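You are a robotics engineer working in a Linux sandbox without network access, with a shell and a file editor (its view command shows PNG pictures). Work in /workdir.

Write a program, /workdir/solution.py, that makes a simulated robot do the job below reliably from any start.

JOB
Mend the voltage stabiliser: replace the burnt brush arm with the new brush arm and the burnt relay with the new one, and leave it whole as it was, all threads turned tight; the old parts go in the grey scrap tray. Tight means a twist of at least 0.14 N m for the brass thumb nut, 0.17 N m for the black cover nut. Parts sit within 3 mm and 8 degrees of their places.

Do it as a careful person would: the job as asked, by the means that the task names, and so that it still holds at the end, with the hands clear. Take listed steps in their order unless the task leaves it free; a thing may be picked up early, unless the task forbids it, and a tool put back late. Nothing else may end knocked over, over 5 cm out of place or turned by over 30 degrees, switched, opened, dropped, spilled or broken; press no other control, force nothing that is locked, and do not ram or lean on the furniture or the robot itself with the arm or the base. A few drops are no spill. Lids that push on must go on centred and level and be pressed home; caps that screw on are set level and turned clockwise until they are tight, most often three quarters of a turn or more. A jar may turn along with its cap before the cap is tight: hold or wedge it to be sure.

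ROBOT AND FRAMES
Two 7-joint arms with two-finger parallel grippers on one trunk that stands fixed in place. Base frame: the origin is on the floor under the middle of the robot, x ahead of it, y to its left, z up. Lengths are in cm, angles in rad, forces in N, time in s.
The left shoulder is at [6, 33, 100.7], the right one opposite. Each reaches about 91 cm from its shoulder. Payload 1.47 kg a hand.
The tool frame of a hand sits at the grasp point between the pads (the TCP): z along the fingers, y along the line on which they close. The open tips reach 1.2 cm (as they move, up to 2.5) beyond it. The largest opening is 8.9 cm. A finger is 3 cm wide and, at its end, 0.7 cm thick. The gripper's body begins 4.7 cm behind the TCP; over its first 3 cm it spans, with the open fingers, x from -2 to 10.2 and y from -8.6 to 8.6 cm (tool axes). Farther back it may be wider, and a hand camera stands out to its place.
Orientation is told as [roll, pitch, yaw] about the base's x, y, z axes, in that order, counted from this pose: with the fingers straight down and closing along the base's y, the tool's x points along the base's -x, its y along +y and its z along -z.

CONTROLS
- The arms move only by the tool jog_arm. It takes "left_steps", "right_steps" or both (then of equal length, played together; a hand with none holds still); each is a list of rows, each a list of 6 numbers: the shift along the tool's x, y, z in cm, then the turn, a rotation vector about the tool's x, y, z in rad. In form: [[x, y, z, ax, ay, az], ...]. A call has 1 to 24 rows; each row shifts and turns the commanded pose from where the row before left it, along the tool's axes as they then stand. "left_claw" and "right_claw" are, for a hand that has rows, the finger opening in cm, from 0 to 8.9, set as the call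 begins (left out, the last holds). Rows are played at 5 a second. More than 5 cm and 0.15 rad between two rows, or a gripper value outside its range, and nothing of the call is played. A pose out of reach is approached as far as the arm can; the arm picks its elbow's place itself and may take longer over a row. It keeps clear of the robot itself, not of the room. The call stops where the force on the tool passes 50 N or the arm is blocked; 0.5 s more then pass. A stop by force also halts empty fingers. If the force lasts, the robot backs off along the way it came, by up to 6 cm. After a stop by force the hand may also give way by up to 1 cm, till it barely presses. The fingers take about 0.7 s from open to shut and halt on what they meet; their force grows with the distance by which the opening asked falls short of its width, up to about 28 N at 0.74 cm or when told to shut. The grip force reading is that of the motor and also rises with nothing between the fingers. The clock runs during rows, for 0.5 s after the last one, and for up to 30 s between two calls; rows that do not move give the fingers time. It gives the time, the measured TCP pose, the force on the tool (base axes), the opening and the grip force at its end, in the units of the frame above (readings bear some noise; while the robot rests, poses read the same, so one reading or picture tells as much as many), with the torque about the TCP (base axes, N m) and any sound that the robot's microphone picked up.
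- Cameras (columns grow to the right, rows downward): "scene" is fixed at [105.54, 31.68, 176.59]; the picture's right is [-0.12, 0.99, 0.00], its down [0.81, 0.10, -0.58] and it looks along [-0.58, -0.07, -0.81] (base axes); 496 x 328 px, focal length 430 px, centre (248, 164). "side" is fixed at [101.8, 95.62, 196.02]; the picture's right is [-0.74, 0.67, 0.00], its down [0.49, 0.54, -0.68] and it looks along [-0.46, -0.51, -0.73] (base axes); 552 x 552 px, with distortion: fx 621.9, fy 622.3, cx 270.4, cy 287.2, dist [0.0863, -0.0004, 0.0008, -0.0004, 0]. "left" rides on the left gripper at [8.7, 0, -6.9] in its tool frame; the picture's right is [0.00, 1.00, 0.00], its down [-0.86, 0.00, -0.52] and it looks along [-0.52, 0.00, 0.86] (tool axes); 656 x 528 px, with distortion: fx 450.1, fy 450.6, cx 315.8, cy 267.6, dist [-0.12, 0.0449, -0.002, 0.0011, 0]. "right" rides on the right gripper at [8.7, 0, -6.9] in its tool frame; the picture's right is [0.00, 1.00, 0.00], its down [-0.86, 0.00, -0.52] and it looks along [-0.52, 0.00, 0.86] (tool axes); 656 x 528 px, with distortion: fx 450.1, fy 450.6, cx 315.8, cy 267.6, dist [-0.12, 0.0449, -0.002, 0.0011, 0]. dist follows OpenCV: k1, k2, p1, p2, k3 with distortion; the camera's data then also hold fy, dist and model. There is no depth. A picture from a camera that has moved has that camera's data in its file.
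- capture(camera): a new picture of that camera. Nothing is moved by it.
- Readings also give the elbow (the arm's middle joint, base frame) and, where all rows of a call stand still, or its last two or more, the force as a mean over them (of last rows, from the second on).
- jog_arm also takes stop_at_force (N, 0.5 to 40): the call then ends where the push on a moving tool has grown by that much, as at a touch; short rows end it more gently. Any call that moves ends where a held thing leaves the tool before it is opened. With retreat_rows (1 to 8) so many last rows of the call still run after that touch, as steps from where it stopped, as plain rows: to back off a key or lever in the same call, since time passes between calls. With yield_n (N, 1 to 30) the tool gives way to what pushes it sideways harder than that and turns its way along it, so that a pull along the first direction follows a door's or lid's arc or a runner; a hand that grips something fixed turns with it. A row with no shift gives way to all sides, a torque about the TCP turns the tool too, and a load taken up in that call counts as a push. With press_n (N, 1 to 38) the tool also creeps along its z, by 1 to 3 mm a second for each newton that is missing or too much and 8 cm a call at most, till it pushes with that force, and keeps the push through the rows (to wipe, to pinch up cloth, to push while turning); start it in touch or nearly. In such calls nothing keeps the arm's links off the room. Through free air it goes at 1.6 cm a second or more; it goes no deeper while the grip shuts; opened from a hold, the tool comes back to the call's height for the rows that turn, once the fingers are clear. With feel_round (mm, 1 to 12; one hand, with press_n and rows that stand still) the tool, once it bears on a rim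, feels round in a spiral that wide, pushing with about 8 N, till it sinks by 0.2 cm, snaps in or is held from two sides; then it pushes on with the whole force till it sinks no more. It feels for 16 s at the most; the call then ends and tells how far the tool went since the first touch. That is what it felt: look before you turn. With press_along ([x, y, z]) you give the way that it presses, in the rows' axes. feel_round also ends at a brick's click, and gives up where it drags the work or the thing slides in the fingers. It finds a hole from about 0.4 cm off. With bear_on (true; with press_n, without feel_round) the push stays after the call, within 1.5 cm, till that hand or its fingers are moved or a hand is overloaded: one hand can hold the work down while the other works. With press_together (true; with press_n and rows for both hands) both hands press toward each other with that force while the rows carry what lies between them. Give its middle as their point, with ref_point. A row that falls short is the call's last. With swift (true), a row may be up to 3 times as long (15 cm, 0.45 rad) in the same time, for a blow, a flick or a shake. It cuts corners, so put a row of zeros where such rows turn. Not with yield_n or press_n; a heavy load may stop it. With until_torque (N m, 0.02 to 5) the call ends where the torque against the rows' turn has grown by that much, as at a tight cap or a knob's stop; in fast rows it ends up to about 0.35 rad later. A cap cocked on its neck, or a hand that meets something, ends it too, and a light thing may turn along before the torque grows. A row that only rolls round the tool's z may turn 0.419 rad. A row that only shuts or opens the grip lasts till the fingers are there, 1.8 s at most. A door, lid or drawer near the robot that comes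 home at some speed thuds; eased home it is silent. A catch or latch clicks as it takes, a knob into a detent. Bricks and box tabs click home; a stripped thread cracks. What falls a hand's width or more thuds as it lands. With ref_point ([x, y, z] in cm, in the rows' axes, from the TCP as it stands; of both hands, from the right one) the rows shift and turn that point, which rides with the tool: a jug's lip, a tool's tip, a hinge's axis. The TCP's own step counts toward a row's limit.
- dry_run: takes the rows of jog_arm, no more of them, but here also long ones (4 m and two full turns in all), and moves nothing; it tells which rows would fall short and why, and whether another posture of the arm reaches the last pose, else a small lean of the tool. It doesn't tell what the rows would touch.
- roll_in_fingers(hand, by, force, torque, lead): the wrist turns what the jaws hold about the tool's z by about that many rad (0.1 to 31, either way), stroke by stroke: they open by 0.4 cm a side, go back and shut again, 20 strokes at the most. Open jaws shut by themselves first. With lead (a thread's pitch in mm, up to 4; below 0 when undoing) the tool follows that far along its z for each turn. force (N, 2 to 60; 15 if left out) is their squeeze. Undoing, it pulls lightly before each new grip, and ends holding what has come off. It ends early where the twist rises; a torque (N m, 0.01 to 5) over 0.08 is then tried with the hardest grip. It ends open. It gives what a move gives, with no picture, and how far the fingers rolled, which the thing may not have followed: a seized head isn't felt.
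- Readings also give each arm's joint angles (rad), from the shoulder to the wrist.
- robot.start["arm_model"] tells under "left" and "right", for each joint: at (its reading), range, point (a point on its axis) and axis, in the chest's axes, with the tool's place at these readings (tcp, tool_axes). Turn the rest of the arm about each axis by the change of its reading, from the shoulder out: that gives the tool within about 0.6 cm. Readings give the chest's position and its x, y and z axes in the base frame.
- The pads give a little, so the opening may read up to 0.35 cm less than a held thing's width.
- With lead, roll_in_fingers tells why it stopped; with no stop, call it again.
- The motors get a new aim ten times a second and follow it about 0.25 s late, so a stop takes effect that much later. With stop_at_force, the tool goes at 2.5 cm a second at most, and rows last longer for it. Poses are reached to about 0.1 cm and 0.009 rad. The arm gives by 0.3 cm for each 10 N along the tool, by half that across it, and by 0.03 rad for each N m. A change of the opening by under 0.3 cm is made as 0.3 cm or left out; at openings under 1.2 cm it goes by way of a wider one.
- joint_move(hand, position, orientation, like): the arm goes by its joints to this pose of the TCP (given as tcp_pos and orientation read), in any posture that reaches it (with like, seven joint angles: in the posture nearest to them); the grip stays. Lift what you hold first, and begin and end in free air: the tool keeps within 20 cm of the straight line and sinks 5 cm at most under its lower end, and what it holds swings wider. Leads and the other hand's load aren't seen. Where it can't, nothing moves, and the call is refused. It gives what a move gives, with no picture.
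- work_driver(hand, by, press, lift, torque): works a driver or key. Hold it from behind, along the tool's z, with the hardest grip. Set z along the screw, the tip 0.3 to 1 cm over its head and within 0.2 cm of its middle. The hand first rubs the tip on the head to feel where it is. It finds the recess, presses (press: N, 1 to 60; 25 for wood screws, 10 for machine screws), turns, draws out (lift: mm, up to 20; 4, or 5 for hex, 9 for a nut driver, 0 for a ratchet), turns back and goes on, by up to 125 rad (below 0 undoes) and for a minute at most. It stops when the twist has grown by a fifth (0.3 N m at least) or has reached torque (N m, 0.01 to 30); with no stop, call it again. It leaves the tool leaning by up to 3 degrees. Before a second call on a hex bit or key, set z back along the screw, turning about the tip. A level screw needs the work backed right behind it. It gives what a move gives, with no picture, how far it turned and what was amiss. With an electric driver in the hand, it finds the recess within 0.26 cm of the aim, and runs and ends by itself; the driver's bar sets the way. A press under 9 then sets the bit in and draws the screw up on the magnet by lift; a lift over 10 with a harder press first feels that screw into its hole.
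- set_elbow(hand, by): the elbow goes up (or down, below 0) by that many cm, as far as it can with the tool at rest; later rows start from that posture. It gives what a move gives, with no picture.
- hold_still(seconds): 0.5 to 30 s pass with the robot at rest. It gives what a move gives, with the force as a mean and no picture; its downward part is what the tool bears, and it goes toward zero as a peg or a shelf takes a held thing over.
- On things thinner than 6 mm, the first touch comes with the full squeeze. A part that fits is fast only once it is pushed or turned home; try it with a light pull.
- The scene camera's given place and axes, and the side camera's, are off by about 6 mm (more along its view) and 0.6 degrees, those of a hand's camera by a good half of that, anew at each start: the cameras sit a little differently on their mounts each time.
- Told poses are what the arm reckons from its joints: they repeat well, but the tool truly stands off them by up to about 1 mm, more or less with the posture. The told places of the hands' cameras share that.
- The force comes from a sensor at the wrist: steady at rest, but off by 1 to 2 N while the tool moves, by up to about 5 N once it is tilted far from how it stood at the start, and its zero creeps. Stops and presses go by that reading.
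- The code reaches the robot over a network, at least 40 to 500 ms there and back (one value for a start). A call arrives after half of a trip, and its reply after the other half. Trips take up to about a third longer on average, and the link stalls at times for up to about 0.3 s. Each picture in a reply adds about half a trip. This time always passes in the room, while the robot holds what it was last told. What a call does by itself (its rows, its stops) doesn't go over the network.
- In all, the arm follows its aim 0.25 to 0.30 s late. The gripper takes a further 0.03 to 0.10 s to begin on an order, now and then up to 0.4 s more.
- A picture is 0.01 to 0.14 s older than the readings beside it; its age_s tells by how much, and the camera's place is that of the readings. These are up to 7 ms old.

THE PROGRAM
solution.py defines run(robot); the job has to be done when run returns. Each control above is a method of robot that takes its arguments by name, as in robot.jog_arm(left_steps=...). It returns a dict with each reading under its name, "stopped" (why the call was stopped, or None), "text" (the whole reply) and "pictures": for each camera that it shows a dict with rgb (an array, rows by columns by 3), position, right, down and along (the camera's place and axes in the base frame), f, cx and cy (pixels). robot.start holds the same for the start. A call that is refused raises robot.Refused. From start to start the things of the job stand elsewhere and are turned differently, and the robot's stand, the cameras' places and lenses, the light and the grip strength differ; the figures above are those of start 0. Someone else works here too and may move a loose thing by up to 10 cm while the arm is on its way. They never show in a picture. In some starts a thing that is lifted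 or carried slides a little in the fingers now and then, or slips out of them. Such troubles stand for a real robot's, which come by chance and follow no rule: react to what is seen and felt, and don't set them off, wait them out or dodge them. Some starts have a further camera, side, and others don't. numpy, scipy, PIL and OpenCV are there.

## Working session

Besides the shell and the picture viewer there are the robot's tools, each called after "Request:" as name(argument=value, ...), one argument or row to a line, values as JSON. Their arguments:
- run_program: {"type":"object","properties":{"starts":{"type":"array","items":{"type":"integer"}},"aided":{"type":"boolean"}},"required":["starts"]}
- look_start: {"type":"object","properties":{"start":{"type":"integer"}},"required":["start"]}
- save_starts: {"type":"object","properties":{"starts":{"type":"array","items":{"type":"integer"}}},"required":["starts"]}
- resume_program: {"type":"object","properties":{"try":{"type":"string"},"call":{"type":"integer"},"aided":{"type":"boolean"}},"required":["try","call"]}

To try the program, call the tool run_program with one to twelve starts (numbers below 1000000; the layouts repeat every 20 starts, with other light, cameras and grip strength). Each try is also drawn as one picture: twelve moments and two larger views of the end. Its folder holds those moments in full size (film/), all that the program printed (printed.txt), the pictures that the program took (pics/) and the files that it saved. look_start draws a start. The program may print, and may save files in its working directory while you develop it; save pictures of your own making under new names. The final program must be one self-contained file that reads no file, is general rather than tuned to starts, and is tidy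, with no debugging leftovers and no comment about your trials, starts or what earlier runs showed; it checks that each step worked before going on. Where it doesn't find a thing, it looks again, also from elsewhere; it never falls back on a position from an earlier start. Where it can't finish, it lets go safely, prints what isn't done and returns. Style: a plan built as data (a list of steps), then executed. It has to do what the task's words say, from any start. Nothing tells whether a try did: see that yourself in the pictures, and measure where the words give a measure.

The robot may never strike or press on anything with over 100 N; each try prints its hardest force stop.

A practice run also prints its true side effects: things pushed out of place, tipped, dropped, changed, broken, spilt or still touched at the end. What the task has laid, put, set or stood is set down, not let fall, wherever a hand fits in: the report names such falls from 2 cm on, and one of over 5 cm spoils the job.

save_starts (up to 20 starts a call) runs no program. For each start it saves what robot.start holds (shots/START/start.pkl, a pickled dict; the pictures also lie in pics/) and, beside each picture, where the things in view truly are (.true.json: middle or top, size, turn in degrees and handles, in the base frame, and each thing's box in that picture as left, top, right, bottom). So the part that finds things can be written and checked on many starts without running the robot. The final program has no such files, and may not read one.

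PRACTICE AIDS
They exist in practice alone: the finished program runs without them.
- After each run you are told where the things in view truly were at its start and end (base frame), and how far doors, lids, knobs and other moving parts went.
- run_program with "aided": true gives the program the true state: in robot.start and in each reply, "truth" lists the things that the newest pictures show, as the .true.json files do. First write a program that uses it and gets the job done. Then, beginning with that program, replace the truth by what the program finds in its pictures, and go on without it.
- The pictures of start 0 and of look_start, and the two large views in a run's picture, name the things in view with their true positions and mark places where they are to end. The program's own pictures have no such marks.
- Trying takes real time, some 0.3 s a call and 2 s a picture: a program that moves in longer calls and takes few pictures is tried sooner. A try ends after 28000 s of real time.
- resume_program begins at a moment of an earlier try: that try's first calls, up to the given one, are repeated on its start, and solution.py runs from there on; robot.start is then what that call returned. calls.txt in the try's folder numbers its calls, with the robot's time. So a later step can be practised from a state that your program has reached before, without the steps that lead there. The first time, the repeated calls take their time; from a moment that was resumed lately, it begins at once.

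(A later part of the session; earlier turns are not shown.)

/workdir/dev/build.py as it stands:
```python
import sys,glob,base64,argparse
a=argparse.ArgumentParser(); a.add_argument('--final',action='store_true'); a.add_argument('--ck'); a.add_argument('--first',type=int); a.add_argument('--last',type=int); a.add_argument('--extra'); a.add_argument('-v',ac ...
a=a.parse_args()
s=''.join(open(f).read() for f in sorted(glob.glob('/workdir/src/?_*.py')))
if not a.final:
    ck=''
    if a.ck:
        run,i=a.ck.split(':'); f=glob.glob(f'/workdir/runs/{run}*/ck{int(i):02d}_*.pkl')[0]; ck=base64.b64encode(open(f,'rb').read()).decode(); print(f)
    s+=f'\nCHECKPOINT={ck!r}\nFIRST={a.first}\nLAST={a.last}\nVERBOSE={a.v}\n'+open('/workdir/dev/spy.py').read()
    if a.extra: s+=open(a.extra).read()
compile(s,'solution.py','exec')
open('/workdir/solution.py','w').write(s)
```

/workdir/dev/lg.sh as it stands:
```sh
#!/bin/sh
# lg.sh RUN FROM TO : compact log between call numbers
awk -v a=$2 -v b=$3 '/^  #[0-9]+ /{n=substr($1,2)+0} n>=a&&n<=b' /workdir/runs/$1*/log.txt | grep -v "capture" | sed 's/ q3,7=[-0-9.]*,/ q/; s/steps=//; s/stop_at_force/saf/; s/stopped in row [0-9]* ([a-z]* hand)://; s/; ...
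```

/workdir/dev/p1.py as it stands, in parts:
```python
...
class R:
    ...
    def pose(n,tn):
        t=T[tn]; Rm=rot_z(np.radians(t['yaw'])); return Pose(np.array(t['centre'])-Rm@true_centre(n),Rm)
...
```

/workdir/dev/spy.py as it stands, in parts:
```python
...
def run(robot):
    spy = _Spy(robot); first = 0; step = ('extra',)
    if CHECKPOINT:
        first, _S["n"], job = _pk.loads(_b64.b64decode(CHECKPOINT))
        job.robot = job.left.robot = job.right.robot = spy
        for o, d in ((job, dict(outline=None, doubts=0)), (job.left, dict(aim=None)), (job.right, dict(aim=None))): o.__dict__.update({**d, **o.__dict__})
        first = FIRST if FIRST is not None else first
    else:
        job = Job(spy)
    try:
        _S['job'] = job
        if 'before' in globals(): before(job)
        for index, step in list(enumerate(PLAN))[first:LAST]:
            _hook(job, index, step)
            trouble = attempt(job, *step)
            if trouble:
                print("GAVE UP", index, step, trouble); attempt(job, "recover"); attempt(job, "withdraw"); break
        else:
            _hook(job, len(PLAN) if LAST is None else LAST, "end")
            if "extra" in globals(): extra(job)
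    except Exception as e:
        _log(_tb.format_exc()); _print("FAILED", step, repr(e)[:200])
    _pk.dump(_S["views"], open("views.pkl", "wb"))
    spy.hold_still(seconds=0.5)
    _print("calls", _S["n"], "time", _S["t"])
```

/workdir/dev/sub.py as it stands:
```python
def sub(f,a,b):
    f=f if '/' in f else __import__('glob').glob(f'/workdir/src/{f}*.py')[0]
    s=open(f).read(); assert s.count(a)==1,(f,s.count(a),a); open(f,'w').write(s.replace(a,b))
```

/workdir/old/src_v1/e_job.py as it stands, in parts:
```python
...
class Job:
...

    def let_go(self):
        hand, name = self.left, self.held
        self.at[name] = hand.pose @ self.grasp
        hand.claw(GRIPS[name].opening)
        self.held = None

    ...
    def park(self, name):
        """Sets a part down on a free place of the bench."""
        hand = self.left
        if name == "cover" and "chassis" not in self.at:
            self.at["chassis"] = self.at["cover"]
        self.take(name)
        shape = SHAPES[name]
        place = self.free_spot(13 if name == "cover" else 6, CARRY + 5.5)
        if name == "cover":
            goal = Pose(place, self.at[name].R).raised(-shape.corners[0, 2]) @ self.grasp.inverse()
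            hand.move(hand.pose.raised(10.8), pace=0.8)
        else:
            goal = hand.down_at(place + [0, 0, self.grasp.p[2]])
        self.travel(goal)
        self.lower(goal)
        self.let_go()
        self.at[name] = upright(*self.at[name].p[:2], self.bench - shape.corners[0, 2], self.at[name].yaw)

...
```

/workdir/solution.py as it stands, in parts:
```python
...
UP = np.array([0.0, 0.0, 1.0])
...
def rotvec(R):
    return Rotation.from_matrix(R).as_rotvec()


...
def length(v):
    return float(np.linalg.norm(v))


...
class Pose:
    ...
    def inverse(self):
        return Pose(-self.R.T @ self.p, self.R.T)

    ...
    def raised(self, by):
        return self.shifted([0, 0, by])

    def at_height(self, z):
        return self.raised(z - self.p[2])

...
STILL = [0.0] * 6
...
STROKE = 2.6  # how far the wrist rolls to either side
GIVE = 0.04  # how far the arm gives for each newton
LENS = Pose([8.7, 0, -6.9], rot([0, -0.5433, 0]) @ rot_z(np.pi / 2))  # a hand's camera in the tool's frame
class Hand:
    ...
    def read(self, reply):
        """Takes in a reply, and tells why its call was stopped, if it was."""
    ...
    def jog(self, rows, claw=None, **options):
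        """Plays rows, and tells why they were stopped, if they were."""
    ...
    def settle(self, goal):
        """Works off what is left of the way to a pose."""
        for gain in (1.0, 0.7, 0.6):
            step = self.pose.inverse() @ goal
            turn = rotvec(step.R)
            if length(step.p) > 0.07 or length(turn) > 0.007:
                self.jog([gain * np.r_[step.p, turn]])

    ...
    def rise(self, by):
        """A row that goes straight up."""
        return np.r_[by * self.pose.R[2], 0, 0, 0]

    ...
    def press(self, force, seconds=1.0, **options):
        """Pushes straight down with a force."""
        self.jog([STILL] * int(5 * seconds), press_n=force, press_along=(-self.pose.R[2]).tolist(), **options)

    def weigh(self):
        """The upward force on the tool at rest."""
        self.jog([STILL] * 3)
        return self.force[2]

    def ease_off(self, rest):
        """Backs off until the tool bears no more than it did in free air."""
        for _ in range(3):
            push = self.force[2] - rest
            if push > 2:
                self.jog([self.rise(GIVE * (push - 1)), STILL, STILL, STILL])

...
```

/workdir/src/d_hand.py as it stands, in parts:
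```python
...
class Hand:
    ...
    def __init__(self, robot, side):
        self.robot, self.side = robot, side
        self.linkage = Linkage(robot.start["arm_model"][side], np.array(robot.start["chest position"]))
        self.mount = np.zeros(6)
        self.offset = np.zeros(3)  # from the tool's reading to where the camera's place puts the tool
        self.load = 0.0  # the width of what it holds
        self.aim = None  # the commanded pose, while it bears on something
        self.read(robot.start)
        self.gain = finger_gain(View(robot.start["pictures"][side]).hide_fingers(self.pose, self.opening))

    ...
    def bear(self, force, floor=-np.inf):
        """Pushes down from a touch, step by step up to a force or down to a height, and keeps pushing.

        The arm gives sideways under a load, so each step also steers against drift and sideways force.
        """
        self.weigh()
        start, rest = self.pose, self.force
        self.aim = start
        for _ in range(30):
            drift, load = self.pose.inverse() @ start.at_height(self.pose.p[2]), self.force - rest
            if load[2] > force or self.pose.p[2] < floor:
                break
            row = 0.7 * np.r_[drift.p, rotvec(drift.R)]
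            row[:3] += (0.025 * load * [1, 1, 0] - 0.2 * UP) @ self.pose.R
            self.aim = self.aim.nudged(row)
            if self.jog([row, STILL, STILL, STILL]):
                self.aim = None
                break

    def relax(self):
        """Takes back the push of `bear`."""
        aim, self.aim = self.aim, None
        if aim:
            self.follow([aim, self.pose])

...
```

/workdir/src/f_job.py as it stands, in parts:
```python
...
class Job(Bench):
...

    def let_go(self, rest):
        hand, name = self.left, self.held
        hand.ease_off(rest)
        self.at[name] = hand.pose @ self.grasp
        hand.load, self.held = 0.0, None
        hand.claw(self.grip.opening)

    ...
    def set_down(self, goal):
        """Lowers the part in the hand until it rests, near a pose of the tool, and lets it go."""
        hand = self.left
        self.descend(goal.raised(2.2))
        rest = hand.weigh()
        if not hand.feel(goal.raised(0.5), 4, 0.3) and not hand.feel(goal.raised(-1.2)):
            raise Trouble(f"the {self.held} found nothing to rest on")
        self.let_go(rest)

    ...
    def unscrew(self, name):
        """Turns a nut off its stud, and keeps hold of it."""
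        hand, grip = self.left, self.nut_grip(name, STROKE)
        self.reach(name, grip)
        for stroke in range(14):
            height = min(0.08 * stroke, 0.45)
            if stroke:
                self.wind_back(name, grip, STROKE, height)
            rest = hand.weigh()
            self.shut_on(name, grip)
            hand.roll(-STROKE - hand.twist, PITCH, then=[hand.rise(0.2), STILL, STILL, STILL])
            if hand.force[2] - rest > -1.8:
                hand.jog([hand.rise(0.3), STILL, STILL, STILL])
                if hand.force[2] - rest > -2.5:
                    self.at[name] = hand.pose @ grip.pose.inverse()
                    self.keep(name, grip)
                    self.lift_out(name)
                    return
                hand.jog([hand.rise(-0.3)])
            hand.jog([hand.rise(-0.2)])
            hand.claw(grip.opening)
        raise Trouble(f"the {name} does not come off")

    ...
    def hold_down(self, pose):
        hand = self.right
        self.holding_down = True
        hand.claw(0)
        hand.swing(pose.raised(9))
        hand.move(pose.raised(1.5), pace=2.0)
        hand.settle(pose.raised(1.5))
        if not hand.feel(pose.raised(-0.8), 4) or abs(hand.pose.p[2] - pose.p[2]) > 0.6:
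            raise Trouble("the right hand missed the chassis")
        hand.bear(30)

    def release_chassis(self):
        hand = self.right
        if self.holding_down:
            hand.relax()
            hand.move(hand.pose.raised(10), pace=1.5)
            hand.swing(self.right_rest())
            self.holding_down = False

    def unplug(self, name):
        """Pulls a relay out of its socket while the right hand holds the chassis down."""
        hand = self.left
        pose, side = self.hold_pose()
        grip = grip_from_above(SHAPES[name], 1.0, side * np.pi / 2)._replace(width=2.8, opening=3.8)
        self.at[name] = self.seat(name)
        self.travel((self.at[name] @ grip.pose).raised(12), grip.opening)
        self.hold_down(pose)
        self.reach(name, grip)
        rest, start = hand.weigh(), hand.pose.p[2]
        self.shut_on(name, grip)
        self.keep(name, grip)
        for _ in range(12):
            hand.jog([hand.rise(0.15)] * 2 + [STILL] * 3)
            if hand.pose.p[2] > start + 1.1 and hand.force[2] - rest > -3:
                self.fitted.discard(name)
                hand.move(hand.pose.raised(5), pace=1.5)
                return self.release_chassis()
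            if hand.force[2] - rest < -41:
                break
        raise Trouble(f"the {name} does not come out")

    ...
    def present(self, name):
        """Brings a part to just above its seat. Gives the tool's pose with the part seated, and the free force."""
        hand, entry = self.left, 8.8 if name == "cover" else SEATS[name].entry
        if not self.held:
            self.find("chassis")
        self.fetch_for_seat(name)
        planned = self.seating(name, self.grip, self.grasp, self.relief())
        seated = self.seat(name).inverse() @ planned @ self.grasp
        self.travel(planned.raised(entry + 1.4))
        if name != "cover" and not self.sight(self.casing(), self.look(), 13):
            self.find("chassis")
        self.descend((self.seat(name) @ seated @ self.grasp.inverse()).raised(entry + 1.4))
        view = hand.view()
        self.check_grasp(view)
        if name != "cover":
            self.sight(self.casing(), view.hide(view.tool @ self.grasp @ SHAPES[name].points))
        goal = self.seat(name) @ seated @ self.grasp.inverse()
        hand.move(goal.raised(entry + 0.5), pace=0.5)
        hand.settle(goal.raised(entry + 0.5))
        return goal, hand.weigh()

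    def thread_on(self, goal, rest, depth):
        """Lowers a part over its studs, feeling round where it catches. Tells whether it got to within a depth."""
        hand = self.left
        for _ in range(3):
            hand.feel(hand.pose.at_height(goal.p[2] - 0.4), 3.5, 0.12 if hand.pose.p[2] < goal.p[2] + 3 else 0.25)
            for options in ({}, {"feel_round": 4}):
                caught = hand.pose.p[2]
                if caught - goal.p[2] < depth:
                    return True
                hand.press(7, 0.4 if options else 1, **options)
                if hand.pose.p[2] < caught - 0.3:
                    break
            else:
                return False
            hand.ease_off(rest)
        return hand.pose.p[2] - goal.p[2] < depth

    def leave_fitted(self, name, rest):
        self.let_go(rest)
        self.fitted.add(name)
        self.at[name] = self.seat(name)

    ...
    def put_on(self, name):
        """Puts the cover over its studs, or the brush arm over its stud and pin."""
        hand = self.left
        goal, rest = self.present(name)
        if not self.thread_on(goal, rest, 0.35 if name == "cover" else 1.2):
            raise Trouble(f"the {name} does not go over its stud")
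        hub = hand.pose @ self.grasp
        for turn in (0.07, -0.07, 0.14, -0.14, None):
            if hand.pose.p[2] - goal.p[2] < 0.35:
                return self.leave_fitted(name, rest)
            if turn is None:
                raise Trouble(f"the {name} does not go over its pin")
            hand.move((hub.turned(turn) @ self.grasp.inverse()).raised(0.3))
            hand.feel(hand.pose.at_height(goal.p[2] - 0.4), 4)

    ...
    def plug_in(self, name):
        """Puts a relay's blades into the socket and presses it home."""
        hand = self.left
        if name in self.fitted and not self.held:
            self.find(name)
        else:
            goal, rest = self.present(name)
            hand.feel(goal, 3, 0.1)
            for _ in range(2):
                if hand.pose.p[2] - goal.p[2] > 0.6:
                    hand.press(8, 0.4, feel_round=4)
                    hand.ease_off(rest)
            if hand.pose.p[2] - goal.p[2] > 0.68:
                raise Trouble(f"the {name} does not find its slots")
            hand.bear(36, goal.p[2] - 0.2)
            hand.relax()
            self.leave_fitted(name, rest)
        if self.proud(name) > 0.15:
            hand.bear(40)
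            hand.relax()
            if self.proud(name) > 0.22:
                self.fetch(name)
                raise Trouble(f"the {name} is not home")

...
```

```bash
cd /workdir && cat > /tmp/e1.py <<'EOF'
import sys; sys.path.insert(0,'dev')
from sub import sub
sub('d_hand','''GIVE = 0.04  # how far the arm gives for each newton''','''GIVE = np.array([0.025, 0.025, 0.04])  # how far the arm gives for each newton''')
sub('d_hand','''        self.aim = None  # the commanded pose, while it bears on something
''','''        self.aim = None  # the commanded pose, while it bears on something
        self.rest = np.zeros(3)  # what the force reads in free air
''')
sub('d_hand','''        self.weigh()
        start, rest = self.pose, self.force
        self.aim = start
        for _ in range(30):
            drift, load = self.pose.inverse() @ start.at_height(self.pose.p[2]), self.force - rest
            if load[2] > force or self.pose.p[2] < floor:
                break
            row = 0.7 * np.r_[drift.p, rotvec(drift.R)]
            row[:3] += (0.025 * load * [1, 1, 0] - 0.2 * UP) @ self.pose.R
''','''        self.aim = start = self.pose
        for _ in range(30):
            if self.push[2] > force or self.pose.p[2] < floor:
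                break
            drift = self.pose.inverse() @ start.at_height(self.pose.p[2])
            row = 0.7 * np.r_[drift.p, rotvec(drift.R)]
            row[:3] += (GIVE * self.push * [1, 1, 0] - 0.2 * UP) @ self.pose.R
''')
sub('d_hand','''    def weigh(self):
        """The upward force on the tool at rest."""
        self.jog([STILL] * 3)
        return self.force[2]

    def ease_off(self, rest):
        """Backs off until the tool bears no more than it did in free air."""
        for _ in range(3):
            push = self.force[2] - rest
            if push > 2:
                self.jog([self.rise(GIVE * (push - 1)), STILL, STILL, STILL])''','''    def tare(self):
        """Notes what the force reads at rest and in free air."""
        self.jog([STILL] * 3)
        self.rest = self.force

    @property
    def push(self):
        """The force with which something pushes on the tool."""
        return self.force - self.rest

    def ease_off(self):
        """Gives way until the tool bears hardly more than it did in free air."""
        for _ in range(3):
            excess = np.r_[self.push[:2], max(self.push[2] - 1, 0)]
            if length(excess / [2.5, 2.5, 1]) > 1:
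                self.jog([np.r_[GIVE * excess @ self.pose.R, 0, 0, 0], STILL, STILL, STILL])''')
import re
f='src/f_job.py'; s=open(f).read()
s=s.replace('def let_go(self, rest):','def let_go(self):').replace('hand.ease_off(rest)','hand.ease_off()').replace('self.let_go(rest)','self.let_go()')
s=s.replace('        rest = hand.weigh()\n','        hand.tare()\n').replace('hand.force[2] - rest','hand.push[2]')
s=s.replace('        rest, start = hand.weigh(), hand.pose.p[2]\n','        hand.tare()\n        start = hand.pose.p[2]\n')
s=s.replace('''Gives the tool's pose with the part seated, and the free force."""''','''Gives the tool's pose with the part seated."""''')
s=s.replace('        return goal, hand.weigh()\n','        hand.tare()\n        return goal\n')
s=s.replace('def thread_on(self, goal, rest, depth)','def thread_on(self, goal, depth)').replace('self.thread_on(goal, rest, ','self.thread_on(goal, ')
s=s.replace('def leave_fitted(self, name, rest)','def leave_fitted(self, name)').replace('self.leave_fitted(name, rest)','self.leave_fitted(name)')
s=s.replace('goal, rest = self.present(name)','goal = self.present(name)')
s=s.replace('''        hand.settle(pose.raised(1.5))
''','''        hand.settle(pose.raised(1.5))
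        hand.tare()
''')
s=s.replace('''            hand.bear(40)
''','''            hand.tare()
            hand.bear(40)
''')
s=s.replace('''        hand.relax()
        hand.weigh()
''','''        hand.relax()
        hand.jog([STILL] * 3)
''')
s=s.replace('''                    hand.press(8, 0.4, feel_round=4)
''','''                    hand.press(8, 0.4, feel_round=reach)
''').replace('''            for _ in range(2):
                if hand.pose.p[2] - goal.p[2] > 0.6:''','''            for reach in (2, 4, 4):
                if hand.pose.p[2] - goal.p[2] > 0.6:''')
open(f,'w').write(s)
EOF
python /tmp/e1.py && grep -n "rest\b\|weigh" src/f_job.py src/e_bench.py dev/p1.py dev/spy.py; sed -i 's/(job.left, dict(aim=None)), (job.right, dict(aim=None))/(job.left, dict(aim=None, rest=np.zeros(3))), (job.right, dict(aim=None, rest=np.zeros(3)))/' dev/spy.py; python dev/build.py && python -m pyflakes solution.py 2>&1 | head
```

```text
src/f_job.py:108:        """The tool's pose with a part's middle over a place and lowered to rest, and the gap then left under it."""
src/f_job.py:120:            raise Trouble(f"the {self.held} found nothing to rest on")
src/f_job.py:164:            pose = at_rest(SHAPES[name], pose)
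src/f_job.py:250:            hand.swing(self.right_rest())
src/e_bench.py:153:                self.at[name] = at_rest(shape, pose)
src/e_bench.py:184:        self.right.move(self.right_rest())
src/e_bench.py:216:    def right_rest(self):
src/e_bench.py:292:        """Poses on the bare bench that have room for a footprint, the nearest to the stabiliser first."""
python3.13: No module named pyflakes
```

Request:
run_program(
  starts=[101,102,104,105,106,108,109,117,110,115],
  aided=true,
)

```text
start 101: the program ran to its end; ended at 729 s after 400 calls; force stops 0; side effects: none; picture: runs/030_start101/film.png
truly, at the start (base frame, cm): voltage stabiliser middle [62.2, 39.0, 81.1], turned -134.0 degrees; new brush arm middle [59.8, 5.3, 77.6], turned -90.0 degrees; red steel cover middle [62.2, 39.0, 82.4], turned -134.0 degrees; new relay middle [65.8, 5.5, 78.9], turned -90.0 degrees; black cover nut middle [60.2, 31.2, 85.8], turned -134.0 degrees; black cover nut middle [64.2, 46.8, 85.8], turned -134.0 degrees; scrap top [68.7, -13.1, 76.4], turned -114.0 degrees; green spares tray middle [62.8, 5.5, 76.8], turned -90.0 degrees; grey scrap tray middle [68.7, -13.1, 77.4], turned -114.0 degrees
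truly, at the end (base frame, cm): voltage stabiliser middle [62.2, 39.0, 81.1], turned -134.0 degrees; new brush arm middle [60.5, 6.3, 78.8], turned 148.0 degrees; red steel cover middle [60.0, 68.0, 81.6], turned -106.0 degrees; new relay middle [66.5, 8.4, 78.9], turned -97.0 degrees; brass thumb nut middle [52.9, 24.9, 76.7], turned 133.0 degrees; black cover nut middle [69.9, 25.9, 76.8], turned -152.0 degrees; black cover nut middle [51.8, 49.8, 76.8], turned -179.0 degrees; burnt brush arm middle [68.2, -16.1, 77.0], turned 144.0 degrees; burnt relay middle [58.3, 36.1, 80.6], turned -134.0 degrees; scrap top [68.8, -13.1, 76.4], turned -114.0 degrees
truly, parts that move: nipper handle turns from 0 (shut) to 30 (open) degrees: 29.8 at the start, 29.8 to 29.8 on the way, 29.8 at the end; tweezer leaf turns from 0 (shut) to 3 (open) degrees: 3.2 at the start, 3.2 to 3.2 on the way, 3.2 at the end; iron temperature wheel turns from -125 (shut) to 125 (open) degrees: 25 at the start, 25 to 25 on the way, 25 at the end
T#304 the fingers did not close on the new arm
T#336 the new arm is no longer where it was
T#352 the new arm is no longer where it was
T#364 the new arm is no longer where it was
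T#380 the new arm is no longer where it was
T#396 the new arm is no longer where it was
GAVE UP 10 ('put_on', 'new arm') the new arm is no longer where it was
calls 400 time 729.2

start 102: the program ran to its end; ended at 439 s after 208 calls; force stops 0; side effects: none; picture: runs/030_start102/film.png
truly, at the start (base frame, cm): voltage stabiliser middle [51.7, 10.1, 81.1], turned -20.0 degrees; new brush arm middle [50.2, -11.5, 77.6], turned -83.0 degrees; red steel cover middle [51.7, 10.1, 82.4], turned -20.0 degrees; new relay middle [56.1, -10.7, 78.9], turned -83.0 degrees; black cover nut middle [59.7, 11.5, 85.8], turned -20.0 degrees; black cover nut middle [43.8, 8.7, 85.8], turned -20.0 degrees; scrap top [56.7, -27.1, 76.4], turned -97.0 degrees; green spares tray middle [53.1, -11.0, 76.8], turned -83.0 degrees; grey scrap tray middle [56.7, -27.1, 77.4], turned -97.0 degrees
truly, at the end (base frame, cm): voltage stabiliser middle [51.7, 10.1, 81.1], turned -20.0 degrees; new brush arm middle [50.2, -11.5, 77.6], turned -83.0 degrees; red steel cover middle [51.7, 10.1, 82.4], turned -20.0 degrees; new relay middle [56.1, -10.7, 78.9], turned -83.0 degrees; black cover nut middle [51.1, 22.2, 77.1], turned -55.0 degrees; black cover nut middle [60.0, 22.8, 76.8], turned 71.0 degrees; scrap top [56.7, -27.1, 76.4], turned -97.0 degrees
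truly, parts that move: iron temperature wheel turns from -125 (shut) to 125 (open) degrees: 25 at the start, 25 to 25 on the way, 25 at the end; nipper handle turns from 0 (shut) to 30 (open) degrees: 29.8 at the start, 29.8 to 29.8 on the way, 29.8 at the end
T#172 the part slipped from the fingers
T#188 there is no way to grip the second cover nut
T#192 there is no way to grip the second cover nut
T#196 there is no way to grip the second cover nut
T#200 there is no way to grip the second cover nut
T#204 there is no way to grip the second cover nut
GAVE UP 5 ('take_off', 'second cover nut') there is no way to grip the second cover nut
calls 208 time 438.6

start 104: the program ran to its end; ended at 1438 s after 830 calls; force stops 0; side effects: none; picture: runs/030_start104/film.png
truly, at the start (base frame, cm): voltage stabiliser middle [68.2, 7.5, 81.1], turned -88.0 degrees; new brush arm middle [67.3, -13.1, 77.6], turned -72.0 degrees; red steel cover middle [68.2, 7.5, 82.4], turned -88.0 degrees; new relay middle [73.0, -11.1, 78.9], turned -72.0 degrees; black cover nut middle [72.5, 0.7, 85.8], turned -88.0 degrees; black cover nut middle [63.9, 14.3, 85.8], turned -88.0 degrees; scrap top [65.5, -28.4, 76.4], turned -89.0 degrees
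truly, at the end (base frame, cm): voltage stabiliser middle [64.1, 9.7, 81.1], turned -87.0 degrees; new brush arm middle [64.4, 10.7, 81.8], turned -87.0 degrees; red steel cover middle [64.1, 9.7, 82.4], turned -87.0 degrees; new relay middle [63.5, 4.9, 80.6], turned -88.0 degrees; black cover nut middle [68.4, 2.9, 85.8], turned 22.0 degrees; black cover nut middle [59.8, 16.5, 85.8], turned -149.0 degrees; burnt brush arm middle [65.2, -30.1, 77.0], turned -46.0 degrees; burnt relay middle [65.8, -25.7, 77.4], turned -136.0 degrees; scrap top [65.5, -28.4, 76.4], turned -89.0 degrees
truly, parts that move: nipper handle turns from 0 (shut) to 30 (open) degrees: 29.8 at the start, 29.8 to 29.8 on the way, 29.8 at the end; iron temperature wheel turns from -125 (shut) to 125 (open) degrees: 25 at the start, 25 to 25 on the way, 25 at the end
T#739 the stabiliser did not slide to its place
T#756 the stabiliser did not slide to its place
T#773 the stabiliser did not slide to its place
T#790 the stabiliser did not slide to its place
T#809 the stabiliser did not slide to its place
T#826 the stabiliser did not slide to its place
GAVE UP 17 ('put_back',) the stabiliser did not slide to its place
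calls 830 time 1438.0

start 105: the program ran to its end; ended at 929 s after 474 calls; force stops 0; side effects: none; picture: runs/030_start105/film.png
truly, at the start (base frame, cm): voltage stabiliser middle [62.5, 21.3, 81.1], turned -94.0 degrees; new brush arm middle [62.2, -10.0, 77.6], turned -107.0 degrees; red steel cover middle [62.5, 21.3, 82.4], turned -94.0 degrees; new relay middle [68.0, -11.6, 78.9], turned -106.0 degrees; black cover nut middle [66.1, 14.1, 85.8], turned -94.0 degrees; black cover nut middle [59.0, 28.6, 85.8], turned -94.0 degrees; scrap top [65.3, -30.9, 76.4], turned -81.0 degrees
truly, at the end (base frame, cm): voltage stabiliser middle [62.5, 21.3, 81.1], turned -94.0 degrees; new brush arm middle [62.6, -8.9, 78.8], turned -111.0 degrees; red steel cover middle [63.1, 47.9, 81.6], turned -94.0 degrees; new relay middle [68.9, -9.6, 78.9], turned -115.0 degrees; brass thumb nut middle [51.0, 33.9, 76.7], turned -157.0 degrees; black cover nut middle [63.8, 3.9, 76.8], turned -163.0 degrees; black cover nut middle [52.9, 4.8, 76.8], turned -106.0 degrees; burnt brush arm middle [65.8, -29.1, 77.0], turned -47.0 degrees; burnt relay middle [61.4, 16.6, 80.6], turned -94.0 degrees; scrap top [65.3, -30.9, 76.4], turned -81.0 degrees
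truly, parts that move: nipper handle turns from 0 (shut) to 30 (open) degrees: 29.8 at the start, 29.8 to 29.8 on the way, 29.8 at the end; iron temperature wheel turns from -125 (shut) to 125 (open) degrees: 25 at the start, 25 to 25 on the way, 25 at the end; tweezer leaf turns from 0 (shut) to 3 (open) degrees: 3.2 at the start, 3.2 to 3.2 on the way, 3.2 at the end
T#21 the cover is not to be seen
T#32 the cover is not to be seen
T#43 the cover is not to be seen
T#54 the cover is not to be seen
T#308 the part slipped from the fingers
T#381 the fingers did not close on the new arm
T#409 the new arm is no longer where it was
T#425 the new arm is no longer where it was
T#441 the new arm is no longer where it was
T#453 the new arm is no longer where it was
T#469 the new arm is no longer where it was
GAVE UP 10 ('put_on', 'new arm') the new arm is no longer where it was
calls 474 time 929.3

start 106: the program ran to its end; ended at 1302 s after 695 calls; force stops 0; side effects: none; picture: runs/030_start106/film.png
truly, at the start (base frame, cm): voltage stabiliser middle [51.7, 12.0, 81.1], turned -51.0 degrees; new brush arm middle [59.0, -7.9, 77.6], turned -98.0 degrees; red steel cover middle [51.7, 12.0, 82.4], turned -51.0 degrees; new relay middle [65.0, -8.7, 78.9], turned -98.0 degrees; black cover nut middle [59.2, 9.1, 85.8], turned -51.0 degrees; black cover nut middle [44.2, 14.9, 85.8], turned -51.0 degrees; scrap top [66.5, -24.5, 76.4], turned -105.0 degrees; green spares tray middle [62.0, -8.2, 76.8], turned -98.0 degrees; grey scrap tray middle [66.5, -24.5, 77.4], turned -105.0 degrees
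truly, at the end (base frame, cm): voltage stabiliser middle [51.7, 12.0, 81.1], turned -51.0 degrees; new brush arm middle [51.4, 13.0, 81.8], turned -51.0 degrees; red steel cover middle [51.7, 11.9, 82.4], turned -51.0 degrees; new relay middle [54.1, 7.7, 80.6], turned -50.0 degrees; black cover nut middle [59.2, 9.1, 85.8], turned -146.0 degrees; black cover nut middle [44.2, 14.9, 85.8], turned -7.0 degrees; burnt brush arm middle [65.7, -26.1, 77.0], turned -43.0 degrees; burnt relay middle [65.3, -21.5, 77.4], turned -134.0 degrees; scrap top [66.6, -24.5, 76.4], turned -105.0 degrees
truly, parts that move: nipper handle turns from 0 (shut) to 30 (open) degrees: 29.8 at the start, 29.8 to 29.8 on the way, 29.8 at the end; tweezer leaf turns from 0 (shut) to 3 (open) degrees: 3.2 at the start, 3.2 to 3.2 on the way, 3.2 at the end
calls 695 time 1302.0

start 108: the program ran to its end; ended at 1243 s after 685 calls; force stops 0; side effects: none; picture: runs/030_start108/film.png
truly, at the start (base frame, cm): voltage stabiliser middle [44.4, 3.6, 81.1], turned -51.0 degrees; new brush arm middle [52.5, -14.9, 77.6], turned -96.0 degrees; red steel cover middle [44.4, 3.6, 82.4], turned -51.0 degrees; new relay middle [58.5, -15.4, 78.9], turned -96.0 degrees; black cover nut middle [51.9, 0.6, 85.8], turned -51.0 degrees; black cover nut middle [36.9, 6.5, 85.8], turned -51.0 degrees; scrap top [48.0, -32.7, 76.4], turned -111.0 degrees; grey scrap tray middle [48.0, -32.7, 77.4], turned -111.0 degrees; green spares tray middle [55.5, -15.1, 76.8], turned -96.0 degrees; large screwdriver middle [81.0, 23.5, 77.1], turned -15.0 degrees; soldering iron cord middle [72.1, 18.5, 76.7]
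truly, at the end (base frame, cm): voltage stabiliser middle [44.4, 3.6, 81.1], turned -51.0 degrees; new brush arm middle [44.0, 4.6, 81.8], turned -51.0 degrees; red steel cover middle [44.4, 3.6, 82.4], turned -51.0 degrees; new relay middle [46.8, -0.6, 80.5], turned -51.0 degrees; black cover nut middle [51.9, 0.7, 85.8], turned -121.0 degrees; black cover nut middle [36.9, 6.5, 85.8], turned -13.0 degrees; burnt brush arm middle [48.6, -31.7, 77.0], turned -63.0 degrees; burnt relay middle [45.3, -32.9, 77.4], turned -147.0 degrees; scrap top [48.0, -32.7, 76.4], turned -111.0 degrees; grey scrap tray middle [48.0, -32.7, 77.4], turned -111.0 degrees
truly, parts that move: iron temperature wheel turns from -125 (shut) to 125 (open) degrees: 25 at the start, 25 to 25 on the way, 25 at the end; tweezer leaf turns from 0 (shut) to 3 (open) degrees: 3.2 at the start, 3.2 to 3.2 on the way, 3.2 at the end; nipper handle turns from 0 (shut) to 30 (open) degrees: 29.8 at the start, 29.8 to 29.8 on the way, 29.8 at the end
calls 685 time 1242.7

start 109: the program ran to its end; ended at 935 s after 537 calls; force stops 0; side effects: vs nut1 is still touched; picture: runs/030_start109/film.png
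truly, at the start (base frame, cm): voltage stabiliser middle [51.7, 24.4, 81.1], turned -90.0 degrees; new brush arm middle [60.9, -11.6, 77.6], turned -69.0 degrees; red steel cover middle [51.7, 24.4, 82.4], turned -90.0 degrees; new relay middle [66.5, -9.3, 78.9], turned -69.0 degrees; black cover nut middle [55.7, 17.4, 85.8], turned -90.0 degrees; black cover nut middle [47.8, 31.5, 85.8], turned -90.0 degrees; scrap top [60.9, -27.6, 76.4], turned -94.0 degrees; green spares tray middle [63.7, -10.4, 76.8], turned -69.0 degrees; grey scrap tray middle [60.9, -27.6, 77.4], turned -94.0 degrees
truly, at the end (base frame, cm): voltage stabiliser middle [51.7, 24.5, 81.1], turned -90.0 degrees; new brush arm middle [52.1, 25.5, 81.8], turned -90.0 degrees; red steel cover middle [51.7, 24.5, 82.4], turned -90.0 degrees; new relay middle [50.9, 19.7, 80.6], turned -90.0 degrees; black cover nut middle [65.9, 35.0, 76.8], turned -67.0 degrees; black cover nut middle [51.9, 7.0, 78.0], turned -46.0 degrees; burnt brush arm middle [61.7, -26.3, 77.0], turned -48.0 degrees; burnt relay middle [58.2, -26.8, 77.8], turned -23.0 degrees; scrap top [60.9, -27.6, 76.4], turned -94.0 degrees; green spares tray middle [63.7, -10.4, 76.8], turned -69.0 degrees; soldering iron cord middle [82.1, 23.5, 76.7]; grey scrap tray middle [60.9, -27.6, 77.4], turned -94.0 degrees; large screwdriver middle [91.0, 28.5, 77.1], turned -15.0 degrees; small screwdriver middle [93.3, 24.2, 76.7], turned -18.0 degrees
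truly, parts that move: nipper handle turns from 0 (shut) to 30 (open) degrees: 29.8 at the start, 29.8 to 29.8 on the way, 29.8 at the end; bench outlet switch turns from -12 (shut) to 12 (open) degrees: -12 at the start, -12 to -12 on the way, -12 at the end
FAILED ('screw_on', 'first cover nut') ValueError('matmul: Input operand 0 does not have enough dimensions (has 0, gufunc core with signature (n?,k),(k,m?)->(n?,m?) requires 1)')
calls 537 time 934.5

start 117: the program ran to its end; ended at 744 s after 412 calls; force stops 0; side effects: none; picture: runs/030_start117/film.png
truly, at the start (base frame, cm): voltage stabiliser middle [57.4, 12.0, 81.1], turned -141.0 degrees; new brush arm middle [60.4, -8.7, 77.6], turned -92.0 degrees; red steel cover middle [57.4, 12.0, 82.4], turned -141.0 degrees; new relay middle [66.4, -8.7, 78.9], turned -92.0 degrees; black cover nut middle [54.5, 4.5, 85.8], turned -141.0 degrees; black cover nut middle [60.2, 19.6, 85.8], turned -141.0 degrees; scrap top [58.1, -24.3, 76.4], turned -112.0 degrees; green spares tray middle [63.4, -8.6, 76.8], turned -92.0 degrees; grey scrap tray middle [58.1, -24.3, 77.4], turned -112.0 degrees
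truly, at the end (base frame, cm): voltage stabiliser middle [57.4, 12.0, 81.1], turned -141.0 degrees; new brush arm middle [47.6, -11.9, 76.8], turned -5.0 degrees; red steel cover middle [56.9, 40.9, 81.6], turned -112.0 degrees; new relay middle [67.2, -6.1, 78.9], turned -98.0 degrees; brass thumb nut middle [66.8, 26.1, 76.7], turned 163.0 degrees; black cover nut middle [47.8, -2.9, 76.8], turned 178.0 degrees; black cover nut middle [48.9, 25.0, 76.8], turned -113.0 degrees; burnt brush arm middle [57.8, -26.7, 77.0], turned 132.0 degrees; burnt relay middle [53.2, 9.6, 80.6], turned -141.0 degrees; scrap top [58.1, -24.3, 76.4], turned -112.0 degrees
truly, parts that move: nipper handle turns from 0 (shut) to 30 (open) degrees: 29.8 at the start, 29.8 to 29.8 on the way, 29.8 at the end
T#306 the fingers did not close on the new arm
T#383 there is no way to set the new arm down
T#389 there is no way to set the new arm down
T#395 there is no way to set the new arm down
T#401 there is no way to set the new arm down
T#407 there is no way to set the new arm down
GAVE UP 10 ('put_on', 'new arm') there is no way to set the new arm down
calls 412 time 744.2

start 110: the program ran to its end; ended at 759 s after 420 calls; force stops 0; side effects: none; picture: runs/030_start110/film.png
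truly, at the start (base frame, cm): voltage stabiliser middle [56.3, 23.2, 81.1], turned -112.0 degrees; new brush arm middle [60.7, 1.6, 77.6], turned -87.0 degrees; red steel cover middle [56.3, 23.2, 82.4], turned -112.0 degrees; new relay middle [66.7, 2.1, 78.9], turned -87.0 degrees; black cover nut middle [57.3, 15.2, 85.8], turned -112.0 degrees; black cover nut middle [55.2, 31.2, 85.8], turned -112.0 degrees; scrap top [59.9, -15.3, 76.4], turned -74.0 degrees; green spares tray middle [63.7, 1.9, 76.8], turned -87.0 degrees; grey scrap tray middle [59.9, -15.3, 77.4], turned -74.0 degrees
truly, at the end (base frame, cm): voltage stabiliser middle [56.3, 23.2, 81.1], turned -112.0 degrees; new brush arm middle [49.7, 38.2, 76.8], turned -35.0 degrees; red steel cover middle [61.1, 50.0, 81.6], turned -112.0 degrees; new relay middle [67.2, 4.8, 78.9], turned -96.0 degrees; brass thumb nut middle [49.9, 9.0, 76.7], turned -138.0 degrees; black cover nut middle [69.1, 19.0, 76.8], turned -123.0 degrees; black cover nut middle [69.9, 34.9, 76.8], turned -64.0 degrees; burnt brush arm middle [58.5, -13.9, 77.0], turned 138.0 degrees; burnt relay middle [53.7, 19.0, 80.6], turned -112.0 degrees; scrap top [59.9, -15.3, 76.4], turned -74.0 degrees
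T#307 the fingers did not close on the new arm
T#392 there is no way to grip the new arm
T#398 there is no way to grip the new arm
T#404 there is no way to grip the new arm
T#410 there is no way to grip the new arm
T#416 there is no way to grip the new arm
GAVE UP 10 ('put_on', 'new arm') there is no way to grip the new arm
calls 420 time 758.5

start 115: the program ran to its end; ended at 1332 s after 679 calls; force stops 0; side effects: none; picture: runs/030_start115/film.png
truly, at the start (base frame, cm): voltage stabiliser middle [46.1, 20.1, 81.1], turned -95.0 degrees; new brush arm middle [57.8, 1.9, 77.6], turned -95.0 degrees; red steel cover middle [46.1, 20.1, 82.4], turned -95.0 degrees; new relay middle [63.8, 1.5, 78.9], turned -95.0 degrees; black cover nut middle [49.5, 12.7, 85.8], turned -95.0 degrees; black cover nut middle [42.8, 27.4, 85.8], turned -95.0 degrees; scrap top [54.4, -15.4, 76.4], turned -97.0 degrees; green spares tray middle [60.8, 1.8, 76.8], turned -95.0 degrees; grey scrap tray middle [54.4, -15.4, 77.4], turned -97.0 degrees; white solvent dish middle [74.0, -19.0, 77.7], turned -90.0 degrees; soldering iron cord middle [77.1, 38.5, 76.7]
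truly, at the end (base frame, cm): voltage stabiliser middle [46.1, 20.0, 81.1], turned -95.0 degrees; new brush arm middle [46.6, 21.0, 81.8], turned -95.0 degrees; red steel cover middle [46.1, 20.0, 82.4], turned -95.0 degrees; new relay middle [44.9, 15.3, 80.5], turned -96.0 degrees; black cover nut middle [49.4, 12.7, 85.8], turned -90.0 degrees; black cover nut middle [42.7, 27.4, 85.8], turned -101.0 degrees; burnt brush arm middle [54.0, -17.3, 77.0], turned -45.0 degrees; burnt relay middle [55.8, -13.5, 78.4], turned -135.0 degrees; scrap top [54.4, -15.4, 76.4], turned -97.0 degrees
truly, parts that move: nipper handle turns from 0 (shut) to 30 (open) degrees: 29.8 at the start, 29.8 to 29.8 on the way, 29.8 at the end; tweezer leaf turns from 0 (shut) to 3 (open) degrees: 3.2 at the start, 3.2 to 3.2 on the way, 3.2 at the end
T#255 the brass nut is caught
calls 679 time 1332.3
```

```bash
cd /workdir && sh dev/lg.sh 030_start101 290 306 200; echo; sh dev/lg.sh 030_start110 296 308 200; grep -A12 Traceback runs/030_start109/log.txt | tail -12; tail -8 runs/030_start109/log.txt | cut -c1-200
```

```text
 #290 t525.2 look_at>travel 21:[-15.99,-49.05,-18.8,0.15,-0.38,-0.75] claw=7.0 > p[62.07,38.9,94.68] F[0.0,-0.2,-0.3] Tz0.04 w7.0 q-0.065 
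 match chassis n5 (62.22,38.95,75.79 y-134.5 t0.0) -> (62.24,39.02,75.79 y-134.4 t0.0) mid[62.24, 39.02, 76.22] g0.86
 #292 t528.9 look_at>travel 14:[3.92,32.74,6.02,0,0,0.66] claw=7.0 > p[59.96,5.34,88.78] F[0.2,-0.2,-0.2] Tz0.04 w7.0 q-0.093 
 TRUE grey scrap tray 68.8 -13.1 77.4 -114.0 0
 match new arm n5 (59.88,6.95,77.19 y-89.6 t0.0) -> (59.88,6.93,77.19 y-89.6 t0.0) mid[59.89, 5.38, 77.69] g0.38
 match new arm n9 (47.93,5.00,77.19 y-79.6 t0.0) -> (47.95,5.09,77.19 y-57.7 t0.0) mid[48.78, 3.78, 77.69] g0.05
 match new arm n5 (47.95,5.09,77.19 y-57.7 t0.0) -> (48.27,5.15,77.19 y-59.7 t0.0) mid[49.05, 3.81, 77.69] g0.07
 cpu 2.6
 #294 t533.2 look_at>travel 5:[-0.08,0.05,-10.93,0,0,-0.07] claw=7.0 > p[59.79,5.39,99.78] F[0.4,0.0,-0.2] Tz0.03 w7.0 q-0.017 
 match new arm n5 (59.88,6.95,77.19 y-89.6 t0.0) -> (59.88,6.95,77.19 y-89.5 t0.0) mid[59.89, 5.4, 77.69] g0.96
 #296 t535.5 descend>travel 7:[-0.2,-0.78,16.71,0,-0.01,-0.48] claw=6.0 > p[59.83,6.16,82.9] F[0.2,0.3,-0.4] Tz0.03 w6.0 q0.393 
 match new arm n5 (59.88,6.95,77.19 y-89.5 t0.0) -> (59.84,6.90,77.19 y-89.6 t0.0) mid[59.85, 5.35, 77.69] g0.96
 #298 t536.7 reach>move 2:[0.03,0,0] > p[59.84,6.15,82.95] F[0.2,0.2,-0.3] Tz0.03 w6.0 q0.391 
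 #299 t539.1 reach>feel 9:[0.03,-0.01,3.23] saf=6 > p[59.84,6.1,79.81] F[-0.3,-0.4,1.4] Tz0.02 w6.0 q0.384 
 #300 t540.0 reach>settle 1:[0.02,-0.06,0.09,0.01,-0.01,-0.0] > p[59.89,6.17,79.81] F[-1.1,-0.9,3.2] Tz0.0 w6.04 q0.387 
 #301 t540.8 reach>settle 1:[-0.02,0,0.07] > p[59.9,6.21,79.81] F[-0.2,-0.9,3.3] Tz0.02 w6.04 q0.387 
 #302 t541.6 reach>settle 1:[-0.02,0.03,0.06] > p[59.89,6.08,79.74] F[0.3,-1.1,3.1] Tz0.04 w6.04 q0.389 
 #303 t543.2 shut_on>claw 1:[0] claw=0.0 > p[60.22,5.91,80.73] F[-0.14,-1.55,12.37] Tz0.04 w2.99 q0.379 
 #304 t545.8 shut_on>claw 1:[0] claw=6.0 > p[60.2,6.12,80.62] F[0.06,-0.11,-0.21] Tz0.02 w6.04 q0.37 
TROUBLE the fingers did not close on the new arm @ attempt>put_on>present>fetch_for_seat>take>shut_on
 #305 t547.0 recover 3:[0] > p[60.2,6.12,80.63] F[0.05,-0.12,-0.23] Tz0.03 w6.04 q0.37 
 #306 t549.0 recover>feel 7:[0.02,0.05,-3.0] saf=15 > p[59.87,6.17,82.49] F[0.2,0.0,-0.2] Tz0.02 w6.04 q0.396 

 match chassis n5 (56.22,23.23,75.88 y-112.4 t0.0) -> (56.23,23.24,75.88 y-112.4 t0.0) mid[56.23, 23.24, 76.31] g0.73
 #297 t544.0 look_at>travel 10:[9.83,19.53,6.09,0,0,0.32] claw=7.0 > p[60.68,1.59,88.65] F[-0.3,0.0,-1.0] Tz0.01 w6.97 q0.143 
 TRUE burnt brush arm 58.5 -13.9 77.0 138.0 9
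 match new arm n5 (60.59,3.23,77.28 y-86.6 t0.0) -> (60.57,3.22,77.28 y-86.7 t0.0) mid[60.66, 1.68, 77.78] g0.93
 #299 t545.9 descend>travel 5:[-0.21,-0.8,5.55,0,0,-0.51] claw=6.0 > p[60.67,2.41,83.13] F[-0.6,-0.5,-0.8] Tz0.01 w5.95 q0.607 
 match new arm n5 (60.57,3.22,77.28 y-86.7 t0.0) -> (60.57,3.22,77.28 y-86.6 t0.0) mid[60.66, 1.67, 77.78] g0.96
 #301 t547.2 reach>move 2:[0.01,-0.04,0,-0.01,0,-0.0] > p[60.69,2.45,83.15] F[-0.7,-0.5,-1.0] Tz0.0 w5.95 q0.607 
 #302 t549.7 reach>feel 9:[-0.01,-0.01,3.3,0,0,0.01] saf=6 > p[60.78,2.32,79.94] F[-1.1,-1.4,1.6] Tz-0.01 w6.01 q0.602 
 #303 t550.5 reach>settle 1:[-0.09,-0.14,0.08,0.01,0,-0.0] > p[60.71,2.5,79.95] F[0.0,-1.7,2.3] Tz0.02 w6.01 q0.611 
 #304 t551.4 reach>settle 1:[-0.02,0.03,0.07] > p[60.72,2.46,79.93] F[-0.3,-1.7,3.0] Tz0.0 w6.01 q0.607 
 #305 t552.3 reach>settle 1:[-0.03,0,0.05] > p[60.72,2.45,79.91] F[-0.4,-1.9,2.9] Tz0.0 w6.01 q0.607 
 #306 t553.9 shut_on>claw 1:[0] claw=0.0 > p[60.95,2.28,80.82] F[-1.37,-1.15,11.84] Tz-0.02 w3.13 q0.602 
 #307 t556.4 shut_on>claw 1:[0] claw=6.0 > p[61.07,2.19,81.22] F[-0.58,-0.35,-0.99] Tz0.0 w6.04 q0.59 
TROUBLE the fingers did not close on the new arm @ attempt>put_on>present>fetch_for_seat>take>shut_on
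 #308 t557.7 recover 3:[0] > p[61.07,2.18,81.23] F[-0.63,-0.37,-1.0] Tz0.01 w6.04 q0.59 
  File "solution.py", line 2037, in run
    trouble = attempt(job, *step)
  File "solution.py", line 1925, in attempt
    getattr(job, step)(*names)
    ~~~~~~~~~~~~~~~~~~^^^^^^^^
  File "solution.py", line 1775, in screw_on
    goal = self.present(name)
  File "solution.py", line 1714, in present
    seated = self.seat(name).inverse() @ planned @ self.grasp
             ~~~~~~~~~~~~~~~~~~~~~~~~~~^~~~~~~~~
  File "solution.py", line 61, in __matmul__
    return np.asarray(other, float) @ self.R.T + self.p
    seated = self.seat(name).inverse() @ planned @ self.grasp
             ~~~~~~~~~~~~~~~~~~~~~~~~~~^~~~~~~~~
  File "solution.py", line 61, in __matmul__
    return np.asarray(other, float) @ self.R.T + self.p
           ~~~~~~~~~~~~~~~~~~~~~~~~~^~~~~~~~~~
ValueError: matmul: Input operand 0 does not have enough dimensions (has 0, gufunc core with signature (n?,k),(k,m?)->(n?,m?) requires 1)

  #537 t934.5  hold_still seconds=0.5 -> l p[51.86,7.0,79.81] F[-0.05,-0.31,-0.24] Tz-0.01 w2.36 q3,7=0.684,0.202  
```

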